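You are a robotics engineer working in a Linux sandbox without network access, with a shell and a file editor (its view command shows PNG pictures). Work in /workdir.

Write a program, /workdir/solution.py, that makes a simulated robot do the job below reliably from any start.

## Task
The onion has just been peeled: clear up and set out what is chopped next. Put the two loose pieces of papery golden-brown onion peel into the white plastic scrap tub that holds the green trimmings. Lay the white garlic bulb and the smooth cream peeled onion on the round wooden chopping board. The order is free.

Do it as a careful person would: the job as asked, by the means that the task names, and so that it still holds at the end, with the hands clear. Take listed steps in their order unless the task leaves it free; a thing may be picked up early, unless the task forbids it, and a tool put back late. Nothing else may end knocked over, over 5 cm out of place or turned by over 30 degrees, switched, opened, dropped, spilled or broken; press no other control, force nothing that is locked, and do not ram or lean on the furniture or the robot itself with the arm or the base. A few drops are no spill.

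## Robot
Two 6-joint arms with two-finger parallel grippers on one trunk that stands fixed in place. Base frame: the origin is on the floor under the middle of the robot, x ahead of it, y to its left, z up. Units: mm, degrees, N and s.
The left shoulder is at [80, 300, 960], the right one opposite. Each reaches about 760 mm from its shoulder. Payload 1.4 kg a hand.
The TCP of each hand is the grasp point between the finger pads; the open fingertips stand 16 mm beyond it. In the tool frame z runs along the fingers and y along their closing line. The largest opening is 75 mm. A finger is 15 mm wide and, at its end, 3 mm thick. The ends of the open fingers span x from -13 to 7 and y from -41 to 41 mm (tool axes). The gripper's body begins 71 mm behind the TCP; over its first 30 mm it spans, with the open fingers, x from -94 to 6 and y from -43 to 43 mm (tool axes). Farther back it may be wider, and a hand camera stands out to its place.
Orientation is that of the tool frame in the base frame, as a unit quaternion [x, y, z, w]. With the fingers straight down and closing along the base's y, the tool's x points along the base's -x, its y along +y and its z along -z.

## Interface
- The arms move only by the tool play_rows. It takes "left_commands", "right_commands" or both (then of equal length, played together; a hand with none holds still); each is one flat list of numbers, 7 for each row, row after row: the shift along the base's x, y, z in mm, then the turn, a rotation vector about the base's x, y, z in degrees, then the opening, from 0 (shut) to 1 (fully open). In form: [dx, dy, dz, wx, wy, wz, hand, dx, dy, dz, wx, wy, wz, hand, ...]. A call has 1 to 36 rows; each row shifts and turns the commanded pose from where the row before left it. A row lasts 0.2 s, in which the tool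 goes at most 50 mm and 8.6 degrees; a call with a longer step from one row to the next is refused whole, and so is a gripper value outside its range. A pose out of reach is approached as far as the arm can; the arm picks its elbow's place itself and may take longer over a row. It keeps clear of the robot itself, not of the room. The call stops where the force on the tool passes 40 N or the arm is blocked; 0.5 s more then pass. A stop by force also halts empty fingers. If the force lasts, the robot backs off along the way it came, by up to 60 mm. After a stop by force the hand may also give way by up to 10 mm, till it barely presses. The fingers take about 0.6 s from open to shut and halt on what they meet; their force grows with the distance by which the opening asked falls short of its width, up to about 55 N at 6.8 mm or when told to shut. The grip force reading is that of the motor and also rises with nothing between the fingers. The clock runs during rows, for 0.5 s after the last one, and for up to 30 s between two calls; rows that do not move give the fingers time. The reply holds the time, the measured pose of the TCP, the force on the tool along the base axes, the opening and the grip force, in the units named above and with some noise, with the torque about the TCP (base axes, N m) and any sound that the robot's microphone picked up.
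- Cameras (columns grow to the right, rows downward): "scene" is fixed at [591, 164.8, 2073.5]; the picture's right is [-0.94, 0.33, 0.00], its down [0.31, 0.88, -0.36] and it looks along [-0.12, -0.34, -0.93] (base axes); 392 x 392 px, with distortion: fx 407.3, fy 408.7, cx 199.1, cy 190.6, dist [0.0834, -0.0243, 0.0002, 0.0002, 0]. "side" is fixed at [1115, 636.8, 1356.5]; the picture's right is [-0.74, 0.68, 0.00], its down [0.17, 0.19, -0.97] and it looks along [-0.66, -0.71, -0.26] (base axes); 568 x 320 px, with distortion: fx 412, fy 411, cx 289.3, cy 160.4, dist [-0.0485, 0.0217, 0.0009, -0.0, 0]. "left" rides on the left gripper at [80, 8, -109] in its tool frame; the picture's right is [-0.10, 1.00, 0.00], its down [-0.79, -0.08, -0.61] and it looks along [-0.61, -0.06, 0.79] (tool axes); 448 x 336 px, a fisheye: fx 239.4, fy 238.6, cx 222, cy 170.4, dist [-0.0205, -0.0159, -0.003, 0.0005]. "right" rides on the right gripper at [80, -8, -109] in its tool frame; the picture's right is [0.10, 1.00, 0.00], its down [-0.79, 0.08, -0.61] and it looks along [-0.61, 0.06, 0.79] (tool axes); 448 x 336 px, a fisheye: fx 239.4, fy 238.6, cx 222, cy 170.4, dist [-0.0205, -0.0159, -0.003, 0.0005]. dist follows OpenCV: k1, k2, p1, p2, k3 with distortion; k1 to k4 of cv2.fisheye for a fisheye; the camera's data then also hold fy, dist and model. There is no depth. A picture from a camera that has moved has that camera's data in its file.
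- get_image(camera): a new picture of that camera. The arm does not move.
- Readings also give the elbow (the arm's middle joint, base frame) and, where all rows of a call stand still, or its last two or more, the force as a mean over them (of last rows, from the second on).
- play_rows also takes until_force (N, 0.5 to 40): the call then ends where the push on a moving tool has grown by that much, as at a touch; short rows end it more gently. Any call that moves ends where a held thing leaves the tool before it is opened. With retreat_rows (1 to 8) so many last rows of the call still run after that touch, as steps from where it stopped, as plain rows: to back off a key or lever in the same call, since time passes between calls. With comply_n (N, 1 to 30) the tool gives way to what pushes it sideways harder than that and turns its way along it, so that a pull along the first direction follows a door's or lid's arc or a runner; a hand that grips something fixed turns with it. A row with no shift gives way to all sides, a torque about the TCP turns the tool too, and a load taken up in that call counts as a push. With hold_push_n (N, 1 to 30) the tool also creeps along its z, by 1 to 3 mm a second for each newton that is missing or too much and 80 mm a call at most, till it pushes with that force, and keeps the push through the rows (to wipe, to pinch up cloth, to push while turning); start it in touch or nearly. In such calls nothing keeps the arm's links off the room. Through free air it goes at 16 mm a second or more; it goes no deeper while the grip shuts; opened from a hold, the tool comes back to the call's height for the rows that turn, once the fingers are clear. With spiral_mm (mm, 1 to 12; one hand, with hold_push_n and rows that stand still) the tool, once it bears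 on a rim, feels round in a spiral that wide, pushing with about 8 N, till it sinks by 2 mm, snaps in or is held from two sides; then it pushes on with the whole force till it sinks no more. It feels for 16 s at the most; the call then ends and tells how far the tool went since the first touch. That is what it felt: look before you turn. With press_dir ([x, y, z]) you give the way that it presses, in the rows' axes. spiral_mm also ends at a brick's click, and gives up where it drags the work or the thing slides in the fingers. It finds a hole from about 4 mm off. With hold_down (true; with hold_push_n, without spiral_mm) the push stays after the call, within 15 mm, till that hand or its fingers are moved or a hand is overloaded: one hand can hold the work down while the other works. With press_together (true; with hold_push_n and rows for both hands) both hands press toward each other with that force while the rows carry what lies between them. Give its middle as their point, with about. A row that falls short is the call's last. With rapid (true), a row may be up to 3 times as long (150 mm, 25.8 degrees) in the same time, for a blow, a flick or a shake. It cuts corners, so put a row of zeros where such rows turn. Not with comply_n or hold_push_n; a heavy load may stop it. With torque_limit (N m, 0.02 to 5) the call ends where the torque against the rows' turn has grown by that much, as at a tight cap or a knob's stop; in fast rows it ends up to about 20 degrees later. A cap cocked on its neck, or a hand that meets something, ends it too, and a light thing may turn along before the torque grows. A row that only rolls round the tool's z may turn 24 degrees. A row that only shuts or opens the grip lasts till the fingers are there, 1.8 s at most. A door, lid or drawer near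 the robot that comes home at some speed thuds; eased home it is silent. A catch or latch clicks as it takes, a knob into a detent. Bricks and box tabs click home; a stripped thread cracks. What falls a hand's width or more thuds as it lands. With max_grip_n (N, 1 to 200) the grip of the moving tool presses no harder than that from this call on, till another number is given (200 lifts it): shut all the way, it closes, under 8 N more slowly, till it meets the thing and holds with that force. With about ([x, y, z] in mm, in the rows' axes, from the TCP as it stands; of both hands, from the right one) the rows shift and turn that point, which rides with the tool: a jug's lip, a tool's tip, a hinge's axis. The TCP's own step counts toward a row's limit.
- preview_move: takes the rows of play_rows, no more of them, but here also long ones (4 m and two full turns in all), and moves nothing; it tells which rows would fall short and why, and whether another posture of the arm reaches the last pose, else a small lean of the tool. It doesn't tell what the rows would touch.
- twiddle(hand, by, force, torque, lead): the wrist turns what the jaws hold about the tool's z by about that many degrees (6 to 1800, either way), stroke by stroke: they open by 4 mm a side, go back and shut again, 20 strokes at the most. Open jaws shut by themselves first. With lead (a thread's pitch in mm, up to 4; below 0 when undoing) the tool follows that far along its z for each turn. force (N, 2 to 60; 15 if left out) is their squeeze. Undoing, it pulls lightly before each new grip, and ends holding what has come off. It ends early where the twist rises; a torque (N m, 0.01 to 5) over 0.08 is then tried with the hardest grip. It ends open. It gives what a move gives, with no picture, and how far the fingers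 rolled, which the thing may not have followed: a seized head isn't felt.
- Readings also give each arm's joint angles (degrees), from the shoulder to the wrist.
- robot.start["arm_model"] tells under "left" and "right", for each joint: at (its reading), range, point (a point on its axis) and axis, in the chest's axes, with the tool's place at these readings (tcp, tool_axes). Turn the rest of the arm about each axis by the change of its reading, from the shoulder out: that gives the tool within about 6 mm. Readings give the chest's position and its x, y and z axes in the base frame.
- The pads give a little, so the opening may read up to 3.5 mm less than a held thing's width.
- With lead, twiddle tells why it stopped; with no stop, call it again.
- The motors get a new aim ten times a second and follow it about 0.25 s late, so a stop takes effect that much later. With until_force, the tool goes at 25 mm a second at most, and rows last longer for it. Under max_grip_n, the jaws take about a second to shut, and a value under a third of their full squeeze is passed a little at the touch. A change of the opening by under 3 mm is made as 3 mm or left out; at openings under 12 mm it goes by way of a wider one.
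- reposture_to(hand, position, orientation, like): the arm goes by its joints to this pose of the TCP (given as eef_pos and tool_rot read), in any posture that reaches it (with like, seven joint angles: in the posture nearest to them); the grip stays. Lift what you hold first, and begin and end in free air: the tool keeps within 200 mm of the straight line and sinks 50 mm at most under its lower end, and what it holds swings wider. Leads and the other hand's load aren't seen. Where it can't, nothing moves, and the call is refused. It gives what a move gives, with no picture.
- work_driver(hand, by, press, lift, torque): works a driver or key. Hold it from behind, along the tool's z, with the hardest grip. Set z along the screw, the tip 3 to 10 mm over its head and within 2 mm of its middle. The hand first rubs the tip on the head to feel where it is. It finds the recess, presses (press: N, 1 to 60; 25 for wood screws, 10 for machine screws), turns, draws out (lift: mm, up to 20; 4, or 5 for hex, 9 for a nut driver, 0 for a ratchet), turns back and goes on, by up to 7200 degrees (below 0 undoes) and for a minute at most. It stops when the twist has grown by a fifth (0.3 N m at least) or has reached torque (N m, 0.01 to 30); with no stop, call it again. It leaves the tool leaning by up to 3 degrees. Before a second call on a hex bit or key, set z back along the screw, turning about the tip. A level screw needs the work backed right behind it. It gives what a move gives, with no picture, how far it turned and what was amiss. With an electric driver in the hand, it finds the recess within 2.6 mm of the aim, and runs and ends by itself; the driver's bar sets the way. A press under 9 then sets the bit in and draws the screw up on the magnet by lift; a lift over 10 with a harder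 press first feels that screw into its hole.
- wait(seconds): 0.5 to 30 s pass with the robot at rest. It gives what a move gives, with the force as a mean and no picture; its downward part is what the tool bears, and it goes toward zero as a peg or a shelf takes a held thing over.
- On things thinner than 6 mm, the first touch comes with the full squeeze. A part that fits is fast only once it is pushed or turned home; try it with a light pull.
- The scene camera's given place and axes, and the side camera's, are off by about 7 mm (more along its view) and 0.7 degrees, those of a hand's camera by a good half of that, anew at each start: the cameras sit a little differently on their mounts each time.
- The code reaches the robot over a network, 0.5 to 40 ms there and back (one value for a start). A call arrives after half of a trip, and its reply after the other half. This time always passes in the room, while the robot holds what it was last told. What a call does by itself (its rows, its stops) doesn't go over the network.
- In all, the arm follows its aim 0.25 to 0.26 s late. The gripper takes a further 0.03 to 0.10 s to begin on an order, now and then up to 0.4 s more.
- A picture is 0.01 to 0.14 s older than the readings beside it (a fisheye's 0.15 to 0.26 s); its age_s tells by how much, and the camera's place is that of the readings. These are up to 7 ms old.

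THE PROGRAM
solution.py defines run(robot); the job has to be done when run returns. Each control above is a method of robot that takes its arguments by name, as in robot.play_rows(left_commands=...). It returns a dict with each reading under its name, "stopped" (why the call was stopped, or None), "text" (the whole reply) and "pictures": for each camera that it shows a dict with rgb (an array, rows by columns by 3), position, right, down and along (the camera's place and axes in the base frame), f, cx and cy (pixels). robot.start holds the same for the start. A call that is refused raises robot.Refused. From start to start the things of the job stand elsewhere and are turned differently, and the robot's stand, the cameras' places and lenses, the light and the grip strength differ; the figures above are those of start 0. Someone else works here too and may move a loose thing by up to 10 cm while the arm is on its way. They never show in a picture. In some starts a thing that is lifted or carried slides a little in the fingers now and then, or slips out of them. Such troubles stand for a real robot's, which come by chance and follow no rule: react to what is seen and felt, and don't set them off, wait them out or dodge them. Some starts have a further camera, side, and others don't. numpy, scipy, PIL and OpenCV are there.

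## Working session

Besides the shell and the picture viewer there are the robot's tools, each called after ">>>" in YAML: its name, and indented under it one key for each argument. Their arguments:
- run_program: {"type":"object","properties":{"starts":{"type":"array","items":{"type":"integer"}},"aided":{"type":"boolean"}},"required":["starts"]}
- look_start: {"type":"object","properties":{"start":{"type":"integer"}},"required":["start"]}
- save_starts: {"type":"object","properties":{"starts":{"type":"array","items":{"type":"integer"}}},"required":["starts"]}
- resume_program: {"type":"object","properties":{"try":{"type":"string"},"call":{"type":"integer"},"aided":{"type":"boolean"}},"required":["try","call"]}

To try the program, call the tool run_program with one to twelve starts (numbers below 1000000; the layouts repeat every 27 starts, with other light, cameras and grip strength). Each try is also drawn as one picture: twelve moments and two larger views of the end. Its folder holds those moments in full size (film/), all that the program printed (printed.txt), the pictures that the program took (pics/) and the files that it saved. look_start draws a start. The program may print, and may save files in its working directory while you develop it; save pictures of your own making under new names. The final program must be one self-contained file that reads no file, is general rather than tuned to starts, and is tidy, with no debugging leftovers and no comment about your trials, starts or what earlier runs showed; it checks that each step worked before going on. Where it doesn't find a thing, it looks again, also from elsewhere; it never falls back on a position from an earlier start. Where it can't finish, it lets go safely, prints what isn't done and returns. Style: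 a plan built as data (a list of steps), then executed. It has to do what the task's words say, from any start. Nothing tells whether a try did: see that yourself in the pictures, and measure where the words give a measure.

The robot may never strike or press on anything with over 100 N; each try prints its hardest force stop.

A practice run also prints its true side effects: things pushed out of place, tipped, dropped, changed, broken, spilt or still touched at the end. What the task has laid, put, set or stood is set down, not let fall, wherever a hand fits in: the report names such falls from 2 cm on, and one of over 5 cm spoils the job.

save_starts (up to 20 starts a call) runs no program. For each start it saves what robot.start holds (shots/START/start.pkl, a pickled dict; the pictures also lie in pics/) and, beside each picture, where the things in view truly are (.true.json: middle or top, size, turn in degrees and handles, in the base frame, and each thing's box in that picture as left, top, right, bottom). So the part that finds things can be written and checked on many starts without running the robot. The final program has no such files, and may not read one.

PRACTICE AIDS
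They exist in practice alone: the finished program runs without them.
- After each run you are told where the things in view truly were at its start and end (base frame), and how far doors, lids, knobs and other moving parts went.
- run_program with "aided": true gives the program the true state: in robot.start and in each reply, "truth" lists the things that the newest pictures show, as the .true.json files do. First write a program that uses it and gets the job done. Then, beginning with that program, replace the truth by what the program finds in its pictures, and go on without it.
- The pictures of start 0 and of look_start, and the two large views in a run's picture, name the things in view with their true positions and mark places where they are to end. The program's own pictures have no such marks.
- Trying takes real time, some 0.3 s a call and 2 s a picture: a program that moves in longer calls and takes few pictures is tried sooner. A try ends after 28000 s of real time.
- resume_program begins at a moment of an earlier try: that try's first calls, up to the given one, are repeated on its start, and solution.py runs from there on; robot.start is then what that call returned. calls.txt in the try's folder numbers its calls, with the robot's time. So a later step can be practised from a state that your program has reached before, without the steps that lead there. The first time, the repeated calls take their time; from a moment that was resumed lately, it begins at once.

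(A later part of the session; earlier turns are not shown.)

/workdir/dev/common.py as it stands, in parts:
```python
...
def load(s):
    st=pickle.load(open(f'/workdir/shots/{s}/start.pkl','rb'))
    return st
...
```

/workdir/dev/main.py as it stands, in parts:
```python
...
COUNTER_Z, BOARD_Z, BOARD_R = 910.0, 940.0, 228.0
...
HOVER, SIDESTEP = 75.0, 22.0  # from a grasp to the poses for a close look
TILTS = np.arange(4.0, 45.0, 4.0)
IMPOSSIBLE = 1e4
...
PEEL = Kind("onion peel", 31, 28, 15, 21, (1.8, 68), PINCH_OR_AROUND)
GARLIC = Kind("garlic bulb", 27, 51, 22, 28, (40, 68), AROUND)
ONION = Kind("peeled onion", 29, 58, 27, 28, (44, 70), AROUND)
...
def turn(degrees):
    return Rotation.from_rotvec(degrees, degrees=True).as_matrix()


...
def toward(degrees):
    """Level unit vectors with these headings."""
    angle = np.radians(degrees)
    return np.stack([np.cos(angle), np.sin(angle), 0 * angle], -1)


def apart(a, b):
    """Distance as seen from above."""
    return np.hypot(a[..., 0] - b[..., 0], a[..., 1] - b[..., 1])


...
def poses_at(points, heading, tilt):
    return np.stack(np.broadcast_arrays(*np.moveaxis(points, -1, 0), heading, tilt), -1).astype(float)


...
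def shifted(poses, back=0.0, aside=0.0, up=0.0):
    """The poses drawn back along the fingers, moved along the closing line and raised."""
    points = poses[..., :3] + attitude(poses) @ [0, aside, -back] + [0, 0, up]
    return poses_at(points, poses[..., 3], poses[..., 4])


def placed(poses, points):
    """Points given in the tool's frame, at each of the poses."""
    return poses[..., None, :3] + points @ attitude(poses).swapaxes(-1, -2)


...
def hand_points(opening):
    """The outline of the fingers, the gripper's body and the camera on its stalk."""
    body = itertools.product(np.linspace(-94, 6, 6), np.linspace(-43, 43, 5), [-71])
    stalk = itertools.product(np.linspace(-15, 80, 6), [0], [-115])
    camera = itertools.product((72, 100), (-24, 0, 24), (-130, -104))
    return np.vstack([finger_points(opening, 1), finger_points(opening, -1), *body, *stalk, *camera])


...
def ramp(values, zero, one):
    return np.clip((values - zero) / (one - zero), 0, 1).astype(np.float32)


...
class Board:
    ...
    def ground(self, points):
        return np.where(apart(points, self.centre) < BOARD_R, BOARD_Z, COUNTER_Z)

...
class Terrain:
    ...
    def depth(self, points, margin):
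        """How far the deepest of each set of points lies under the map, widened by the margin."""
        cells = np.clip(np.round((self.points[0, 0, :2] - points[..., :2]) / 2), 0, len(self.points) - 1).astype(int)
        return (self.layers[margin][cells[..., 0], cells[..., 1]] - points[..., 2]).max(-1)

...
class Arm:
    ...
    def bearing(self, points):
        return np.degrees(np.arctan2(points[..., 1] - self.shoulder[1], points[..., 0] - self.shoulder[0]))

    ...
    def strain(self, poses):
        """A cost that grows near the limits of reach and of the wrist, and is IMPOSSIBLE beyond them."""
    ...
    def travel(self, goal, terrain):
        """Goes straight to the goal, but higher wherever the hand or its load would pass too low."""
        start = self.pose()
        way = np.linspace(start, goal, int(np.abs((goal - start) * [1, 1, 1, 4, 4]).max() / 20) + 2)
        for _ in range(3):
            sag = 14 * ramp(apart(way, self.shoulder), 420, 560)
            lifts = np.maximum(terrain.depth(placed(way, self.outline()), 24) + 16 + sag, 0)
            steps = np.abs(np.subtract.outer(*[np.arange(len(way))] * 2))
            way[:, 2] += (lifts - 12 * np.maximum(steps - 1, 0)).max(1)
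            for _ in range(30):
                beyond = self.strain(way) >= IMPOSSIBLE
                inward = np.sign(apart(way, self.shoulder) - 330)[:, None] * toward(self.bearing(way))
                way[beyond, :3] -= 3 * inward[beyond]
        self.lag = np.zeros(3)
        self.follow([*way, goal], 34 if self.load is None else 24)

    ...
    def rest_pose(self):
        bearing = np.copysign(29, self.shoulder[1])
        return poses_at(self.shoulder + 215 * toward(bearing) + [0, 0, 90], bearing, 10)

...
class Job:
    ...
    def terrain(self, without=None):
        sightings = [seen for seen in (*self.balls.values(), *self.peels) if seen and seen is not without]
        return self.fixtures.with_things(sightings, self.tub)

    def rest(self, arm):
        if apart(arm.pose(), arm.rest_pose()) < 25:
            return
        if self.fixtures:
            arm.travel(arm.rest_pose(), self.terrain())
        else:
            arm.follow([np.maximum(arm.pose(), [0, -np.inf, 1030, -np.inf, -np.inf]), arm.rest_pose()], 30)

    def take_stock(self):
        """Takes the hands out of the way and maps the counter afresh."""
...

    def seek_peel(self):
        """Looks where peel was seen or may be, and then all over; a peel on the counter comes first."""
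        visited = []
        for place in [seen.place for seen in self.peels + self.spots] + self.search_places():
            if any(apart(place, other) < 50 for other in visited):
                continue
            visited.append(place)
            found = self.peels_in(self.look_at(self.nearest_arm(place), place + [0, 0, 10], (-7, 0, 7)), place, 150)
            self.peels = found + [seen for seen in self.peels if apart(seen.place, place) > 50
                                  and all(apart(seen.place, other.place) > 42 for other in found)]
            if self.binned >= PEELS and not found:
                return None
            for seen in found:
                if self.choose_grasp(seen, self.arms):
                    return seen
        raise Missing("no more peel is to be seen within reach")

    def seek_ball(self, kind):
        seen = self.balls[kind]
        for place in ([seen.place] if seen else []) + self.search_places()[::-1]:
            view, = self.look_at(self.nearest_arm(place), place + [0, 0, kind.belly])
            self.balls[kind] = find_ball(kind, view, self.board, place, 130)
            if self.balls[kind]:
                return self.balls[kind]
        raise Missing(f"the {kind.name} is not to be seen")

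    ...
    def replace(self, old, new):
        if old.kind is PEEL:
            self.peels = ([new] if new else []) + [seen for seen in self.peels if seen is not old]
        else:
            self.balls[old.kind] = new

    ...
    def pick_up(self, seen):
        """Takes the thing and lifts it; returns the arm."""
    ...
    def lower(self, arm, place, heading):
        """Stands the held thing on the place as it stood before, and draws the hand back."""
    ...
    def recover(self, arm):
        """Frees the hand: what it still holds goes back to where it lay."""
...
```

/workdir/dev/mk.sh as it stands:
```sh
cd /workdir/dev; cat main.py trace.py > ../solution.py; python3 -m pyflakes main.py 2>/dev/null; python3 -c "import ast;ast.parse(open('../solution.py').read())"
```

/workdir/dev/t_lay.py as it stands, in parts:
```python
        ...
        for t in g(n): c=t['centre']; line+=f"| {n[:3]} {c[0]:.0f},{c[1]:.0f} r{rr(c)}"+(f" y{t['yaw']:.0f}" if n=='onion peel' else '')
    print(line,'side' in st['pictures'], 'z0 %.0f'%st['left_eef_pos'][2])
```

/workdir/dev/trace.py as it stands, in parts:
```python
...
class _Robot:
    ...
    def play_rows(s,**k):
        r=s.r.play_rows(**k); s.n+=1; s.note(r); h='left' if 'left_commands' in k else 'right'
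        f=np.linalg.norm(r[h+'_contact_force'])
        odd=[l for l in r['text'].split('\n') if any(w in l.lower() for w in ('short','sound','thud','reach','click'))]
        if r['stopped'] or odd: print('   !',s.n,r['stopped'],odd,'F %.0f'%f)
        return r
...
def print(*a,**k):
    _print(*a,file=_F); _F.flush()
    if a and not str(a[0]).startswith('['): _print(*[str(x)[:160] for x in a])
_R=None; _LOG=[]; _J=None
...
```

```bash
cd /workdir; python3 - <<'E'
p='dev/main.py'; s=open(p).read()
def rep(a,b,n=1):
    global s
    assert s.count(a)==n,(a,s.count(a)); s=s.replace(a,b)
rep('''                beyond = self.strain(way) >= IMPOSSIBLE
                inward = np.sign(apart(way, self.shoulder) - 330)[:, None] * toward(self.bearing(way))
                way[beyond, :3] -= 3 * inward[beyond]
''','''                beyond = self.strain(way) >= IMPOSSIBLE
                way[:, :3] -= 3 * (beyond * ramp(apart(way, self.shoulder), 330, 400))[:, None] * toward(self.bearing(way))
                way[:, 4] += 0.5 * (beyond & (way[:, 4] < TILTS[-1]))
''')
rep('''                way[:, :3] -= 3 * (beyond * ramp(apart(way, self.shoulder), 330, 400))[:, None] * toward(self.bearing(way))
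''','''                inward = 3 * beyond * ramp(apart(way, self.shoulder), 330, 400)
                way[:, :3] -= inward[:, None] * toward(self.bearing(way))
''')
rep('"""Goes straight to the goal, but higher wherever the hand or its load would pass too low."""',
    '"""Goes straight to the goal, but higher over obstacles, and nearer or more tilted at the arm\'s limits."""')
rep("[0, 0, 90], bearing, 10)","[0, 0, 90], bearing, 18)")
rep("[0, -np.inf, 1030, -np.inf, -np.inf]","[0, -np.inf, 1020, -np.inf, 8]")
open(p,'w').write(s)
E
awk 'length>120{print FILENAME": "FNR}' dev/main.py; sh dev/mk.sh; grep -l "no longer" runs/*/trace.txt runs/*/printed.txt | tr '\n' ' '; echo; cat runs/*/printed.txt | grep -v '^\[' | grep -v '^END' | grep -v '^   !' | cut -c1-90 | sort | uniq -c | sort -rn | head -20
```

```text
runs/006_start0/printed.txt runs/006_start4/printed.txt 
    126 
     34 the fingers missed the onion peel
      9 the onion peel has slipped from the fingers
      8 the tub does not show under the hand
      8 onion peel: the onion peel has slipped from the fingers
      7 onion peel: the onion peel is no longer where it was
      6 not done: onion peel 2 in the tub
      6      truth onion peel [575.0, 274.0, 951.0] -158.0 0
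      5 right other 53 580.0 1050.0 47.5 ray 68 d 332
      5 no hand can get at the onion peel
      5 left survey -5 450.0 1085.0 27.5 ray 39 d 251
      5 left onion -32 520.0 1025.0 32.5 ray 45 d 196
      5 left garlic 24 410.0 1025.0 15.0 ray 27 d 195
      5      truth onion peel [578.0, 411.0, 950.0] 137.0 36
      3 the right arm stopped: stopped in row 4 (right hand): the held thing left the tool; the co
      3 the left arm stopped: stopped in row 4 (left hand): the held thing left the tool; the comm
      3 right other 41 500.0 1090.0 37.5 ray 52 d 302
      3 right onion 15 470.0 1025.0 22.5 ray 35 d 195
      3 not done: onion peel 1 in the tub
      3 no more peel is to be seen
```

```bash
cd /workdir/dev; cat > t_moved.py <<'E'
import pickle,glob,numpy as np,sys
for f in sorted(glob.glob('/workdir/runs/0*/log.pkl')):
    try: L=pickle.load(open(f,'rb'))
    except Exception as e: continue
    seen={}; ev=[]
    for l in L:
        if len(l)<5: continue
        for n in ('scrap tub','garlic bulb','peeled onion','round chopping board','silicone spatula','salt shaker'):
            if n in l[4]:
                c=np.array(l[4][n][0]['centre'])
                if n in seen and np.linalg.norm(c-seen[n])>6 and abs(c[2]-seen[n][2])<8: ev.append((n,l[1],seen[n].tolist(),c.tolist()))
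                seen[n]=c
    if ev: print(f.split('/')[-2],ev[:4])
E
python3 t_moved.py | cut -c1-400; grep -n "no longer" -B6 ../runs/006_start0/printed.txt | cut -c1-200 | head -30
```

```text
43-[61 t102]  peels peel [471.6  -5.5 940. ] h130 s0.12 ERR [-1.  -1.5] -10 (tilt 36) |
44-[61 t102]  grasp right [467.8  -4.2 960.  -18.4  40. ] 75.0 cost 7.6
45-[64 t110]   locate  0.76 d [-1.2 -1.8  2.9] [-4.   3.5  0.1]
46-[66 t112]   locate  0.71 d [-2.3  1.9 -0.6] [-0.2 -0.3  0.3]
47-[68 t113]   locate  0.69 d [-0.3 -0.4 -0.2] [-0.1 -0.1 -0.1]
48-[68 t113]  peels
49:onion peel: the onion peel is no longer where it was
--
59-[80 t135]  grasp right [469.3  -4.2 960.  -18.5  36. ] 75.0 cost 7.3
60-[80 t135] employ right shift [22.3 -3.2 -3.9] twist [-2.1  2.1  3.5] mount [-0.4  0.9  0.9]
61-[83 t141]   locate  0.75 d [-0.5  0.9  2.9] [-0.9  1.9 -0.4]
62-[85 t143]   locate  0.68 d [-1.7  2.3  0.1] [-0.  -0.1  0.2]
63-[87 t145]   locate  0.65 d [-0.4 -0.7 -0.2] [-0.1  0.   0.1]
64-[87 t145]  peels
65:onion peel: the onion peel is no longer where it was
--
76-[99 t166]  grasp right [469.3  -4.2 960.  -18.5  36. ] 75.0 cost 7.3
77-[99 t166] employ right shift [22.3 -3.1 -4. ] twist [-2.1  2.   3.5] mount [-0.5  0.6  0.9]
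78-[102 t173]   locate  0.75 d [-0.5  1.1  3.3] [-1.   1.9 -0.4]
79-[104 t174]   locate  0.72 d [-2.1  1.6 -0.3] [-0.1 -0.1  0.2]
80-[106 t176]   locate  0.70 d [ 0.  -0.3 -0.1] [-0.  -0.1  0. ]
81-[106 t176]  peels
82:onion peel: the onion peel is no longer where it was
--
97-[125 t207]  peels peel [473.1  -5.5 940. ] h130 s0.10 ERR [ 0.5 -1.5] -10 (tilt 36) |
98-[125 t207]  grasp right [469.3  -4.2 960.  -18.5  40. ] 75.0 cost 7.6
99-[128 t215]   locate  0.70 d [-1.3 -1.4  3. ] [-4.1  3.5  0.1]
100-[130 t217]   locate  0.72 d [-2.3  1.8 -1. ] [-0.2 -0.3  0.3]
101-[132 t219]   locate  0.66 d [-0.  -1.  -0.2] [-0.  -0.1  0.1]
102-[132 t219]  peelsTraceback (most recent call last):
  File "/workdir/dev/t_moved.py", line 9, in <module>
    if n in l[4]:
            ~^^^
KeyError: 4
```

```bash
cd /workdir/dev; sed -i 's/if len(l)<5: continue/if not isinstance(l,tuple) or len(l)<5: continue/' t_moved.py; python3 t_moved.py | cut -c1-400; ls ../runs | wc -l
```

```text
006_start4 [('scrap tub', 107, [435.0, -259.0, 952.0], [440.0, -278.0, 952.0]), ('peeled onion', 107, [512.0, 18.0, 936.0], [511.0, -7.0, 936.0]), ('scrap tub', 207, [440.0, -278.0, 952.0], [456.0, -257.0, 952.0]), ('round chopping board', 213, [636.0, 300.0, 925.0], [652.0, 318.0, 925.0])]
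008_start116 [('scrap tub', 500, [402.0, -136.0, 952.0], [475.0, 1.0, 952.0]), ('peeled onion', 500, [462.0, 68.0, 936.0], [468.0, 90.0, 936.0])]
008_start120 [('peeled onion', 324, [512.0, -132.0, 936.0], [526.0, -130.0, 936.0])]
009_start116 [('scrap tub', 50, [402.0, -136.0, 952.0], [405.0, -124.0, 952.0]), ('scrap tub', 97, [405.0, -124.0, 952.0], [398.0, -124.0, 952.0])]
011_start120 [('peeled onion', 225, [509.0, 0.0, 966.0], [512.0, 106.0, 966.0])]
60
```

```bash
cd /workdir/dev; cat > t_moved2.py <<'E'
import pickle,glob,numpy as np,re
for f in sorted(glob.glob('/workdir/runs/01*/log.pkl')+glob.glob('/workdir/runs/009*/log.pkl')):
    L=[l for l in pickle.load(open(f,'rb')) if isinstance(l,tuple) and len(l)>=5]
    tr=open(f.replace('log.pkl','trace.txt')).read()
    shuts=[int(m) for m in re.findall(r'\[(\d+) t\d+\]   opening 0 ',tr)]
    known=[]; out=[]
    for l in L:
        for t in l[4].get('onion peel',[]):
            c=np.array(t['centre'])
            if all(np.linalg.norm(c-k)>8 for k in known):
                known.append(c)
                if len(known)>2 and l[1]<shuts[0]: out.append((l[1],c.tolist()))
    if out: print(f,out)
E
python3 t_moved2.py | cut -c1-300
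```

```text
(no output)
```

```bash
cd /workdir/dev; cat > perturb.py <<'E'


# ---- development: beliefs made wrong, as if things had been moved
_done=set(); _rng=None
def _rand(lo=50,hi=100):
    global _rng
    if _rng is None: _rng=np.random.default_rng(int(abs(_R.start['left_eef_pos'][0]*10+_R.start['right_eef_pos'][1]*1000)))
    return _rng.uniform(lo,hi)*toward(_rng.uniform(0,360))
def _moved(name):
    f=getattr(Job,name)
    def g(j,*a):
        seen=f(j,*a)
        if seen and seen.kind not in _done:
            _done.add(seen.kind)
            for _ in range(50):
                p=seen.place+_rand(25,100)
                if j.board.ground(p)==seen.place[2] and abs(apart(p,j.board.centre)-BOARD_R)>30 and p[0]>j.board.centre[0]-235 and min(apart(p,a.shoulder) for a in j.arms)<560:
                    new=seen._replace(place=p); j.replace(seen,new); print('MOVED',seen.kind.name,seen.place-p); return new
        return seen
    setattr(Job,name,g)
_moved('seek_peel'); _moved('seek_ball')
_pit=Job.put_in_tub
def _put(j,arm):
    if 'tub' not in _done:
        _done.add('tub')
        for _ in range(50):
            d=_rand(70,100); p=j.tub+d
            if apart(p,j.board.centre)>BOARD_R+60 and p[0]>j.board.centre[0]-215: j.tub=p; print('MOVED tub',-d); break
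    return _pit(j,arm)
Job.put_in_tub=_put
E
cat main.py trace.py perturb.py > ../solution.py; python3 -c "import ast;ast.parse(open('../solution.py').read())"
```

```text
(no output)
```

>>> run_program:
  starts: [134,130,132,135,127,125]
  aided: true

```text
start 134: the program ran to its end; ended at 337 s after 206 calls; force stops 0; side effects: none; picture: runs/014_start134/film.png
truly, at the start (base frame, mm): onion peel middle [510.0, 90.0, 950.0], turned -88.0 degrees; scrap tub middle [482.0, -393.0, 952.0], turned 87.0 degrees; onion peel middle [508.0, 11.0, 951.0], turned 7.0 degrees; garlic bulb middle [420.0, 310.0, 936.0], turned -90.0 degrees; round chopping board middle [636.0, 150.0, 925.0], turned -155.0 degrees; peeled onion middle [512.0, -132.0, 936.0], turned -89.0 degrees; dishwasher power button middle [392.0, 260.0, 771.0], slid to -0.0 (shut 0.0, open 2.0); dishwasher program dial middle [383.0, 200.0, 777.0], turned to 0.0 degrees (shut 0.0, open 240.0); green onion trimming middle [455.0, -397.0, 916.0], turned 97.0 degrees; green onion trimming middle [499.0, -395.0, 916.0], turned -178.0 degrees; green onion trimming middle [493.0, -413.0, 916.0], turned 167.0 degrees; silicone spatula middle [475.0, 450.0, 916.0], turned 70.0 degrees; dishwasher start button middle [392.0, -80.0, 771.0], slid to -0.0 (shut 0.0, open 2.0); green onion trimming middle [460.0, -44.0, 912.0], turned -55.0 degrees; salt shaker middle [600.0, 535.0, 954.0], turned -90.0 degrees; garlic chip middle [606.0, 66.0, 942.0], turned -72.0 degrees
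truly, at the end (base frame, mm): onion peel middle [488.0, -383.0, 936.0], turned 157.0 degrees; scrap tub middle [482.0, -393.0, 952.0], turned 87.0 degrees; onion peel middle [485.0, -392.0, 929.0], turned -24.0 degrees; garlic bulb middle [485.0, 151.0, 966.0], turned -99.0 degrees; round chopping board middle [636.0, 150.0, 925.0], turned -155.0 degrees; peeled onion middle [534.0, 74.0, 966.0], turned -66.0 degrees; green onion trimming middle [455.0, -397.0, 916.0], turned 97.0 degrees; silicone spatula middle [475.0, 450.0, 916.0], turned 70.0 degrees; green onion trimming middle [487.0, -372.0, 916.0], turned 172.0 degrees; dishwasher program dial middle [383.0, 200.0, 777.0], turned to 0.0 degrees (shut 0.0, open 240.0); salt shaker middle [600.0, 535.0, 954.0], turned -90.0 degrees; green onion trimming middle [460.0, -44.0, 912.0], turned -55.0 degrees
truly, parts that move: dishwasher power button slides from 0 (shut) to 2 (open) mm: -0 at the start, -0 to -0 on the way, -0 at the end; dishwasher program dial turns from 0 (shut) to 240 (open) degrees: 0 at the start, 0 to 0 on the way, 0 at the end; dishwasher start button slides from 0 (shut) to 2 (open) mm: -0 at the start, -0 to -0 on the way, -0 at the end; left peninsula cupboard door turns from 0 (shut) to 108 (open) degrees: 0 at the start, 0 to 0 on the way, 0 at the end; hob front left knob turns from 0 (shut) to 160 (open) degrees: 0 at the start, 0 to 0 on the way, 0 at the end; hob back left knob turns from 0 (shut) to 160 (open) degrees: 0 at the start, 0 to 0 on the way, 0 at the end
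MOVED onion peel [  8.  -57.4   0. ]
   ! 38 stopped in row 4 (right hand): the held thing left the tool; the commanded pose is now the measured one [] F 1
the right arm stopped: stopped in row 4 (right hand): the held thing left the tool; the commanded pose is now the measured one
MOVED tub [ 46.7 -55.4  -0. ]
MOVED peeled onion [43.6 68.   0. ]
MOVED garlic bulb [-38.5 -67.    0. ]
the garlic bulb is no longer where it was
END t 336 calls 206 pics 51 cpu 54

start 130: the program ran to its end; ended at 243 s after 157 calls; force stops 0; side effects: none; picture: runs/014_start130/film.png
truly, at the start (base frame, mm): onion peel middle [526.0, 411.0, 950.0], turned -126.0 degrees; scrap tub middle [445.0, -53.0, 952.0], turned 151.0 degrees; onion peel middle [578.0, 264.0, 951.0], turned -53.0 degrees; garlic bulb middle [420.0, 560.0, 936.0], turned -90.0 degrees; round chopping board middle [636.0, 400.0, 925.0], turned -155.0 degrees; peeled onion middle [512.0, 118.0, 936.0], turned -89.0 degrees; green onion trimming middle [436.0, -79.0, 916.0], turned 161.0 degrees; green onion trimming middle [429.0, -39.0, 916.0], turned -124.0 degrees; green onion trimming middle [467.0, -52.0, 916.0], turned -129.0 degrees; green onion trimming middle [454.0, -39.0, 916.0], turned -114.0 degrees; silicone spatula middle [475.0, 700.0, 916.0], turned 70.0 degrees; kitchen scale tare button middle [604.0, -575.0, 929.0], slid to -0.0 (shut 0.0, open 2.0); bag of flour middle [619.0, -335.0, 614.0], turned -85.0 degrees; left peninsula cupboard door middle [431.0, -108.0, 511.0], turned to 0.0 degrees (shut 0.0, open 108.0); kitchen scale middle [690.0, -520.0, 919.0], turned -90.0 degrees; salt shaker middle [600.0, 785.0, 954.0], turned -90.0 degrees
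truly, at the end (base frame, mm): onion peel middle [449.0, -61.0, 936.0], turned 146.0 degrees; scrap tub middle [445.0, -53.0, 952.0], turned 151.0 degrees; onion peel middle [459.0, -50.0, 928.0], turned -43.0 degrees; garlic bulb middle [487.0, 397.0, 966.0], turned -77.0 degrees; round chopping board middle [636.0, 400.0, 925.0], turned -155.0 degrees; peeled onion middle [545.0, 307.0, 966.0], turned -49.0 degrees; dishwasher program dial middle [383.0, 450.0, 777.0], turned to 0.0 degrees (shut 0.0, open 240.0); green onion trimming middle [460.0, 206.0, 912.0], turned -55.0 degrees; green onion trimming middle [436.0, -79.0, 916.0], turned 161.0 degrees; silicone spatula middle [475.0, 700.0, 916.0], turned 70.0 degrees; green onion trimming middle [429.0, -39.0, 916.0], turned -124.0 degrees
truly, parts that move: kitchen scale tare button slides from 0 (shut) to 2 (open) mm: -0 at the start, -0 to -0 on the way, -0 at the end; left peninsula cupboard door turns from 0 (shut) to 108 (open) degrees: 0 at the start, 0 to 0 on the way, 0 at the end; dishwasher start button slides from 0 (shut) to 2 (open) mm: -0 at the start, -0 to -0 on the way, -0 at the end; dishwasher program dial turns from 0 (shut) to 240 (open) degrees: 0 at the start, 0 to 0 on the way, 0 at the end; hob front left knob turns from 0 (shut) to 160 (open) degrees: 0 at the start, 0 to 0 on the way, 0 at the end; dishwasher power button slides from 0 (shut) to 2 (open) mm: -0 at the start, -0 to -0 on the way, -0 at the end
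MOVED onion peel [  6.5 -29.2   0. ]
MOVED tub [-80.5 -40.5  -0. ]
MOVED peeled onion [27.8 57.8  0. ]
MOVED garlic bulb [ 3.2 25.1  0. ]
END t 243 calls 157 pics 39 cpu 36

start 132: the program ran to its end; ended at 248 s after 159 calls; force stops 0; side effects: none; picture: runs/014_start132/film.png
truly, at the start (base frame, mm): onion peel middle [480.0, -15.0, 950.0], turned 101.0 degrees; scrap tub middle [453.0, -463.0, 952.0], turned 133.0 degrees; onion peel middle [544.0, -129.0, 951.0], turned 71.0 degrees; garlic bulb middle [420.0, 160.0, 936.0], turned -90.0 degrees; round chopping board middle [636.0, 0.0, 925.0], turned -155.0 degrees; peeled onion middle [512.0, -282.0, 936.0], turned -89.0 degrees; dishwasher start button middle [392.0, -230.0, 771.0], slid to -0.0 (shut 0.0, open 2.0); silicone spatula middle [475.0, 300.0, 916.0], turned 70.0 degrees; green onion trimming middle [460.0, -194.0, 912.0], turned -55.0 degrees; green onion trimming middle [442.0, -445.0, 916.0], turned -142.0 degrees; green onion trimming middle [466.0, -453.0, 916.0], turned -132.0 degrees; green onion trimming middle [437.0, -485.0, 916.0], turned 143.0 degrees; dishwasher power button middle [392.0, 110.0, 771.0], slid to -0.0 (shut 0.0, open 2.0); green onion trimming middle [475.0, -469.0, 916.0], turned -147.0 degrees; dishwasher program dial middle [383.0, 50.0, 777.0], turned to 0.0 degrees (shut 0.0, open 240.0); salt shaker middle [600.0, 385.0, 954.0], turned -90.0 degrees
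truly, at the end (base frame, mm): onion peel middle [446.0, -471.0, 932.0], turned -19.0 degrees; scrap tub middle [453.0, -463.0, 952.0], turned 133.0 degrees; onion peel middle [453.0, -463.0, 929.0], turned -18.0 degrees; garlic bulb middle [503.0, -20.0, 966.0], turned -69.0 degrees; round chopping board middle [636.0, 0.0, 925.0], turned -155.0 degrees; peeled onion middle [544.0, -104.0, 966.0], turned -63.0 degrees; green onion trimming middle [441.0, -445.0, 916.0], turned -142.0 degrees; green onion trimming middle [466.0, -453.0, 916.0], turned -132.0 degrees; green onion trimming middle [475.0, -469.0, 916.0], turned -147.0 degrees; silicone spatula middle [475.0, 300.0, 916.0], turned 70.0 degrees; hob front left knob middle [540.0, 515.0, 930.0], turned to 0.0 degrees (shut 0.0, open 160.0); green onion trimming middle [460.0, -194.0, 912.0], turned -55.0 degrees; salt shaker middle [600.0, 385.0, 954.0], turned -90.0 degrees; dishwasher start button middle [392.0, -230.0, 771.0], slid to -0.0 (shut 0.0, open 2.0); hob back left knob middle [660.0, 515.0, 930.0], turned to 0.0 degrees (shut 0.0, open 160.0); frying pan middle [531.0, 735.0, 1001.0], turned 152.0 degrees
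truly, parts that move: dishwasher start button slides from 0 (shut) to 2 (open) mm: -0 at the start, -0 to -0 on the way, -0 at the end; dishwasher power button slides from 0 (shut) to 2 (open) mm: -0 at the start, -0 to -0 on the way, -0 at the end; dishwasher program dial turns from 0 (shut) to 240 (open) degrees: 0 at the start, 0 to 0 on the way, 0 at the end; hob front left knob turns from 0 (shut) to 160 (open) degrees: 0 at the start, 0 to 0 on the way, 0 at the end; hob back left knob turns from 0 (shut) to 160 (open) degrees: 0 at the start, 0 to 0 on the way, 0 at the end
MOVED onion peel [ 42.7 -13.3   0. ]
MOVED tub [-92.2  -4.7  -0. ]
MOVED peeled onion [59.3 38.5  0. ]
MOVED garlic bulb [-20.2 -21.2   0. ]
END t 248 calls 159 pics 40 cpu 43

start 135: the program ran to its end; ended at 281 s after 174 calls; force stops 0; side effects: none; picture: runs/014_start135/film.png
truly, at the start (base frame, mm): onion peel middle [453.0, -6.0, 950.0], turned 140.0 degrees; scrap tub middle [439.0, -497.0, 952.0], turned -108.0 degrees; onion peel middle [570.0, -79.0, 951.0], turned -90.0 degrees; garlic bulb middle [370.0, 210.0, 936.0], turned -90.0 degrees; round chopping board middle [586.0, 50.0, 925.0], turned -155.0 degrees; peeled onion middle [462.0, -232.0, 936.0], turned -89.0 degrees; silicone spatula middle [425.0, 350.0, 916.0], turned 70.0 degrees; green onion trimming middle [423.0, -491.0, 916.0], turned -13.0 degrees; green onion trimming middle [434.0, -475.0, 916.0], turned -28.0 degrees; green onion trimming middle [429.0, -516.0, 916.0], turned -23.0 degrees; green onion trimming middle [466.0, -500.0, 916.0], turned -98.0 degrees; salt shaker middle [550.0, 435.0, 954.0], turned -90.0 degrees; dishwasher program dial middle [333.0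, 100.0, 777.0], turned to 0.0 degrees (shut 0.0, open 240.0); hob front left knob middle [490.0, 565.0, 930.0], turned to 0.0 degrees (shut 0.0, open 160.0); green onion trimming middle [410.0, -144.0, 912.0], turned -55.0 degrees; dishwasher start button middle [342.0, -180.0, 771.0], slid to -0.0 (shut 0.0, open 2.0)
truly, at the end (base frame, mm): onion peel middle [420.0, -511.0, 935.0], turned 157.0 degrees; scrap tub middle [439.0, -497.0, 952.0], turned -108.0 degrees; onion peel middle [440.0, -498.0, 929.0], turned 155.0 degrees; garlic bulb middle [436.0, 60.0, 966.0], turned -89.0 degrees; round chopping board middle [586.0, 50.0, 925.0], turned -155.0 degrees; peeled onion middle [473.0, -26.0, 966.0], turned -77.0 degrees; silicone spatula middle [425.0, 350.0, 916.0], turned 70.0 degrees; green onion trimming middle [434.0, -475.0, 916.0], turned -28.0 degrees; green onion trimming middle [466.0, -500.0, 916.0], turned -98.0 degrees; hob front left knob middle [490.0, 565.0, 930.0], turned to 0.0 degrees (shut 0.0, open 160.0); salt shaker middle [550.0, 435.0, 954.0], turned -90.0 degrees; green onion trimming middle [410.0, -144.0, 912.0], turned -55.0 degrees; dishwasher start button middle [342.0, -180.0, 771.0], slid to -0.0 (shut 0.0, open 2.0); hob back left knob middle [610.0, 565.0, 930.0], turned to 0.0 degrees (shut 0.0, open 160.0); dishwasher program dial middle [333.0, 100.0, 777.0], turned to 0.0 degrees (shut 0.0, open 240.0)
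truly, parts that move: dishwasher program dial turns from 0 (shut) to 240 (open) degrees: 0 at the start, 0 to 0 on the way, 0 at the end; hob front left knob turns from 0 (shut) to 160 (open) degrees: 0 at the start, 0 to 0 on the way, 0 at the end; dishwasher start button slides from 0 (shut) to 2 (open) mm: -0 at the start, -0 to -0 on the way, -0 at the end; hob back left knob turns from 0 (shut) to 160 (open) degrees: 0 at the start, 0 to 0 on the way, 0 at the end; dishwasher power button slides from 0 (shut) to 2 (open) mm: -0 at the start, -0 to -0 on the way, -0 at the end
MOVED onion peel [67.7 49.2  0. ]
the onion peel is no longer where it was
MOVED tub [-93.7  21.2  -0. ]
MOVED peeled onion [-31.3 -22.    0. ]
MOVED garlic bulb [-18.5 -21.4   0. ]
END t 281 calls 174 pics 48 cpu 53

start 127: the program ran to its end; ended at 357 s after 211 calls; force stops 0; side effects: none; picture: runs/014_start127/film.png
truly, at the start (base frame, mm): onion peel middle [588.0, 137.0, 950.0], turned 161.0 degrees; scrap tub middle [470.0, -294.0, 952.0], turned 150.0 degrees; onion peel middle [514.0, 34.0, 951.0], turned -22.0 degrees; garlic bulb middle [420.0, 310.0, 936.0], turned -90.0 degrees; round chopping board middle [636.0, 150.0, 925.0], turned -155.0 degrees; peeled onion middle [512.0, -132.0, 936.0], turned -89.0 degrees; dishwasher power button middle [392.0, 260.0, 771.0], slid to -0.0 (shut 0.0, open 2.0); green onion trimming middle [454.0, -280.0, 916.0], turned -125.0 degrees; green onion trimming middle [461.0, -320.0, 916.0], turned 160.0 degrees; dishwasher program dial middle [383.0, 200.0, 777.0], turned to 0.0 degrees (shut 0.0, open 240.0); green onion trimming middle [479.0, -280.0, 916.0], turned -115.0 degrees; green onion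 trimming middle [492.0, -293.0, 916.0], turned -130.0 degrees; silicone spatula middle [475.0, 450.0, 916.0], turned 70.0 degrees; dishwasher start button middle [392.0, -80.0, 771.0], slid to -0.0 (shut 0.0, open 2.0); green onion trimming middle [460.0, -44.0, 912.0], turned -55.0 degrees; salt shaker middle [600.0, 535.0, 954.0], turned -90.0 degrees
truly, at the end (base frame, mm): onion peel middle [469.0, -299.0, 934.0], turned 177.0 degrees; scrap tub middle [470.0, -294.0, 952.0], turned 150.0 degrees; onion peel middle [465.0, -308.0, 925.0], turned -26.0 degrees; garlic bulb middle [503.0, 135.0, 966.0], turned -106.0 degrees; round chopping board middle [636.0, 150.0, 925.0], turned -155.0 degrees; peeled onion middle [545.0, 45.0, 966.0], turned -73.0 degrees; green onion trimming middle [460.0, -322.0, 916.0], turned 160.0 degrees; silicone spatula middle [475.0, 450.0, 916.0], turned 70.0 degrees; green onion trimming middle [454.0, -280.0, 916.0], turned -125.0 degrees; green onion trimming middle [480.0, -278.0, 916.0], turned -114.0 degrees; green onion trimming middle [493.0, -293.0, 916.0], turned -130.0 degrees; salt shaker middle [600.0, 535.0, 954.0], turned -90.0 degrees; green onion trimming middle [460.0, -44.0, 912.0], turned -55.0 degrees
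truly, parts that move: dishwasher power button slides from 0 (shut) to 2 (open) mm: -0 at the start, -0 to -0 on the way, -0 at the end; dishwasher program dial turns from 0 (shut) to 240 (open) degrees: 0 at the start, 0 to 0 on the way, 0 at the end; dishwasher start button slides from 0 (shut) to 2 (open) mm: -0 at the start, -0 to -0 on the way, -0 at the end; hob front left knob turns from 0 (shut) to 160 (open) degrees: 0 at the start, 0 to 0 on the way, 0 at the end
MOVED onion peel [ 18.6 -93.4   0. ]
the onion peel is no longer where it was
MOVED tub [11.9 71.7 -0. ]
MOVED peeled onion [ 66.5 -70.6   0. ]
MOVED garlic bulb [  4.8 -64.6   0. ]
the garlic bulb is no longer where it was
END t 357 calls 211 pics 56 cpu 61

start 125: the program ran to its end; ended at 382 s after 249 calls; force stops 0; side effects: none; picture: runs/014_start125/film.png
truly, at the start (base frame, mm): onion peel middle [482.0, 189.0, 950.0], turned 170.0 degrees; scrap tub middle [454.0, -218.0, 952.0], turned 107.0 degrees; onion peel middle [592.0, 161.0, 951.0], turned -84.0 degrees; garlic bulb middle [420.0, 460.0, 936.0], turned -90.0 degrees; round chopping board middle [636.0, 300.0, 925.0], turned -155.0 degrees; peeled onion middle [512.0, 18.0, 936.0], turned -89.0 degrees; dishwasher program dial middle [383.0, 350.0, 777.0], turned to 0.0 degrees (shut 0.0, open 240.0); green onion trimming middle [430.0, -231.0, 916.0], turned 117.0 degrees; dishwasher power button middle [392.0, 410.0, 771.0], slid to -0.0 (shut 0.0, open 2.0); green onion trimming middle [471.0, -233.0, 916.0], turned -173.0 degrees; green onion trimming middle [452.0, -197.0, 916.0], turned -168.0 degrees; green onion trimming middle [470.0, -214.0, 916.0], turned -158.0 degrees; green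 onion trimming middle [460.0, 106.0, 912.0], turned -55.0 degrees; dishwasher start button middle [392.0, 70.0, 771.0], slid to -0.0 (shut 0.0, open 2.0); garlic chip middle [606.0, 216.0, 942.0], turned -72.0 degrees; silicone spatula middle [475.0, 600.0, 916.0], turned 70.0 degrees
truly, at the end (base frame, mm): onion peel middle [455.0, -230.0, 929.0], turned -166.0 degrees; scrap tub middle [454.0, -218.0, 952.0], turned 107.0 degrees; onion peel middle [445.0, -224.0, 935.0], turned -12.0 degrees; garlic bulb middle [502.0, 283.0, 966.0], turned -93.0 degrees; round chopping board middle [636.0, 300.0, 925.0], turned -155.0 degrees; peeled onion middle [559.0, 193.0, 966.0], turned -69.0 degrees; green onion trimming middle [430.0, -231.0, 916.0], turned 117.0 degrees; green onion trimming middle [452.0, -197.0, 916.0], turned -168.0 degrees; green onion trimming middle [470.0, -214.0, 916.0], turned -158.0 degrees; silicone spatula middle [475.0, 600.0, 916.0], turned 70.0 degrees; green onion trimming middle [460.0, 106.0, 912.0], turned -55.0 degrees; salt shaker middle [600.0, 685.0, 954.0], turned -90.0 degrees
truly, parts that move: dishwasher program dial turns from 0 (shut) to 240 (open) degrees: 0 at the start, 0 to 0 on the way, 0 at the end; dishwasher power button slides from 0 (shut) to 2 (open) mm: -0 at the start, -0 to -0 on the way, -0 at the end; dishwasher start button slides from 0 (shut) to 2 (open) mm: -0 at the start, -0 to -0 on the way, -0 at the end; left peninsula cupboard door turns from 0 (shut) to 108 (open) degrees: 0 at the start, 0 to 0 on the way, 0 at the end; hob front left knob turns from 0 (shut) to 160 (open) degrees: 0 at the start, 0 to 0 on the way, 0 at the end; hob back left knob turns from 0 (shut) to 160 (open) degrees: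 0 at the start, 0 to 0 on the way, 0 at the end
MOVED onion peel [74.8 14.8  0. ]
MOVED tub [-76.7   4.6  -0. ]
MOVED peeled onion [-31.9  26.7   0. ]
MOVED garlic bulb [-32.1 -46.6   0. ]
END t 382 calls 249 pics 58 cpu 60
```

```bash
cd /workdir/dev; cat > shuffle.py <<'E'


# ---- development: things really moved first
_job=_run
def _run(robot):
    rng=np.random.default_rng(int(abs(robot.start['left_eef_pos'][0]*10+robot.start['right_eef_pos'][1]*1000)))
    j=Job(robot); j.take_stock(); arm=None
    for kind in (ONION,GARLIC,PEEL):
        try:
            arm=j.pick_up(j.seek_peel() if kind is PEEL else j.seek_ball(kind))
            seen,grasp,grip=arm.held; T=j.terrain()
            for _ in range(3000):
                p=seen.place+rng.uniform(65,100)*toward(rng.uniform(0,360)); p[2]=j.board.ground(p)
                if kind is not PEEL and p[2]!=COUNTER_Z: continue
                if p[0]<j.board.centre[0]-225 or abs(apart(p,j.board.centre)-BOARD_R)<30: continue
                ring=np.vstack([s*toward(np.arange(0,360,12)) for s in np.linspace(0,kind.radius+3,7)])
                h=arm.bearing(p)+rng.uniform(-50,50)
                pose=poses_at(p+turn([0,0,h-grasp[3]])@(grasp[:3]-seen.place),h,grasp[4])
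                if T.depth(p+ring,2)>1 or arm.strain(np.array([pose,shifted(pose,up=20),shifted(pose,HOVER)])).max()>100: continue
                if T.depth(placed(pose,hand_points(grip.opening)),2)>0: continue
                break
            else: p,h=seen.place,grasp[3]
            j.lower(arm,p,h); print('SHUFFLED',kind.name,p-seen.place)
        except Trouble as t:
            print('shuffle:',t)
            for a in j.arms: j.recover(a)
        j.take_stock()
    robot.start=robot.play_rows(left_commands=[0,0,0,0,0,0,1.0])
    _job(robot)
E
cat main.py trace.py shuffle.py > ../solution.py; python3 -c "import ast;ast.parse(open('../solution.py').read())"
```

```text
(no output)
```

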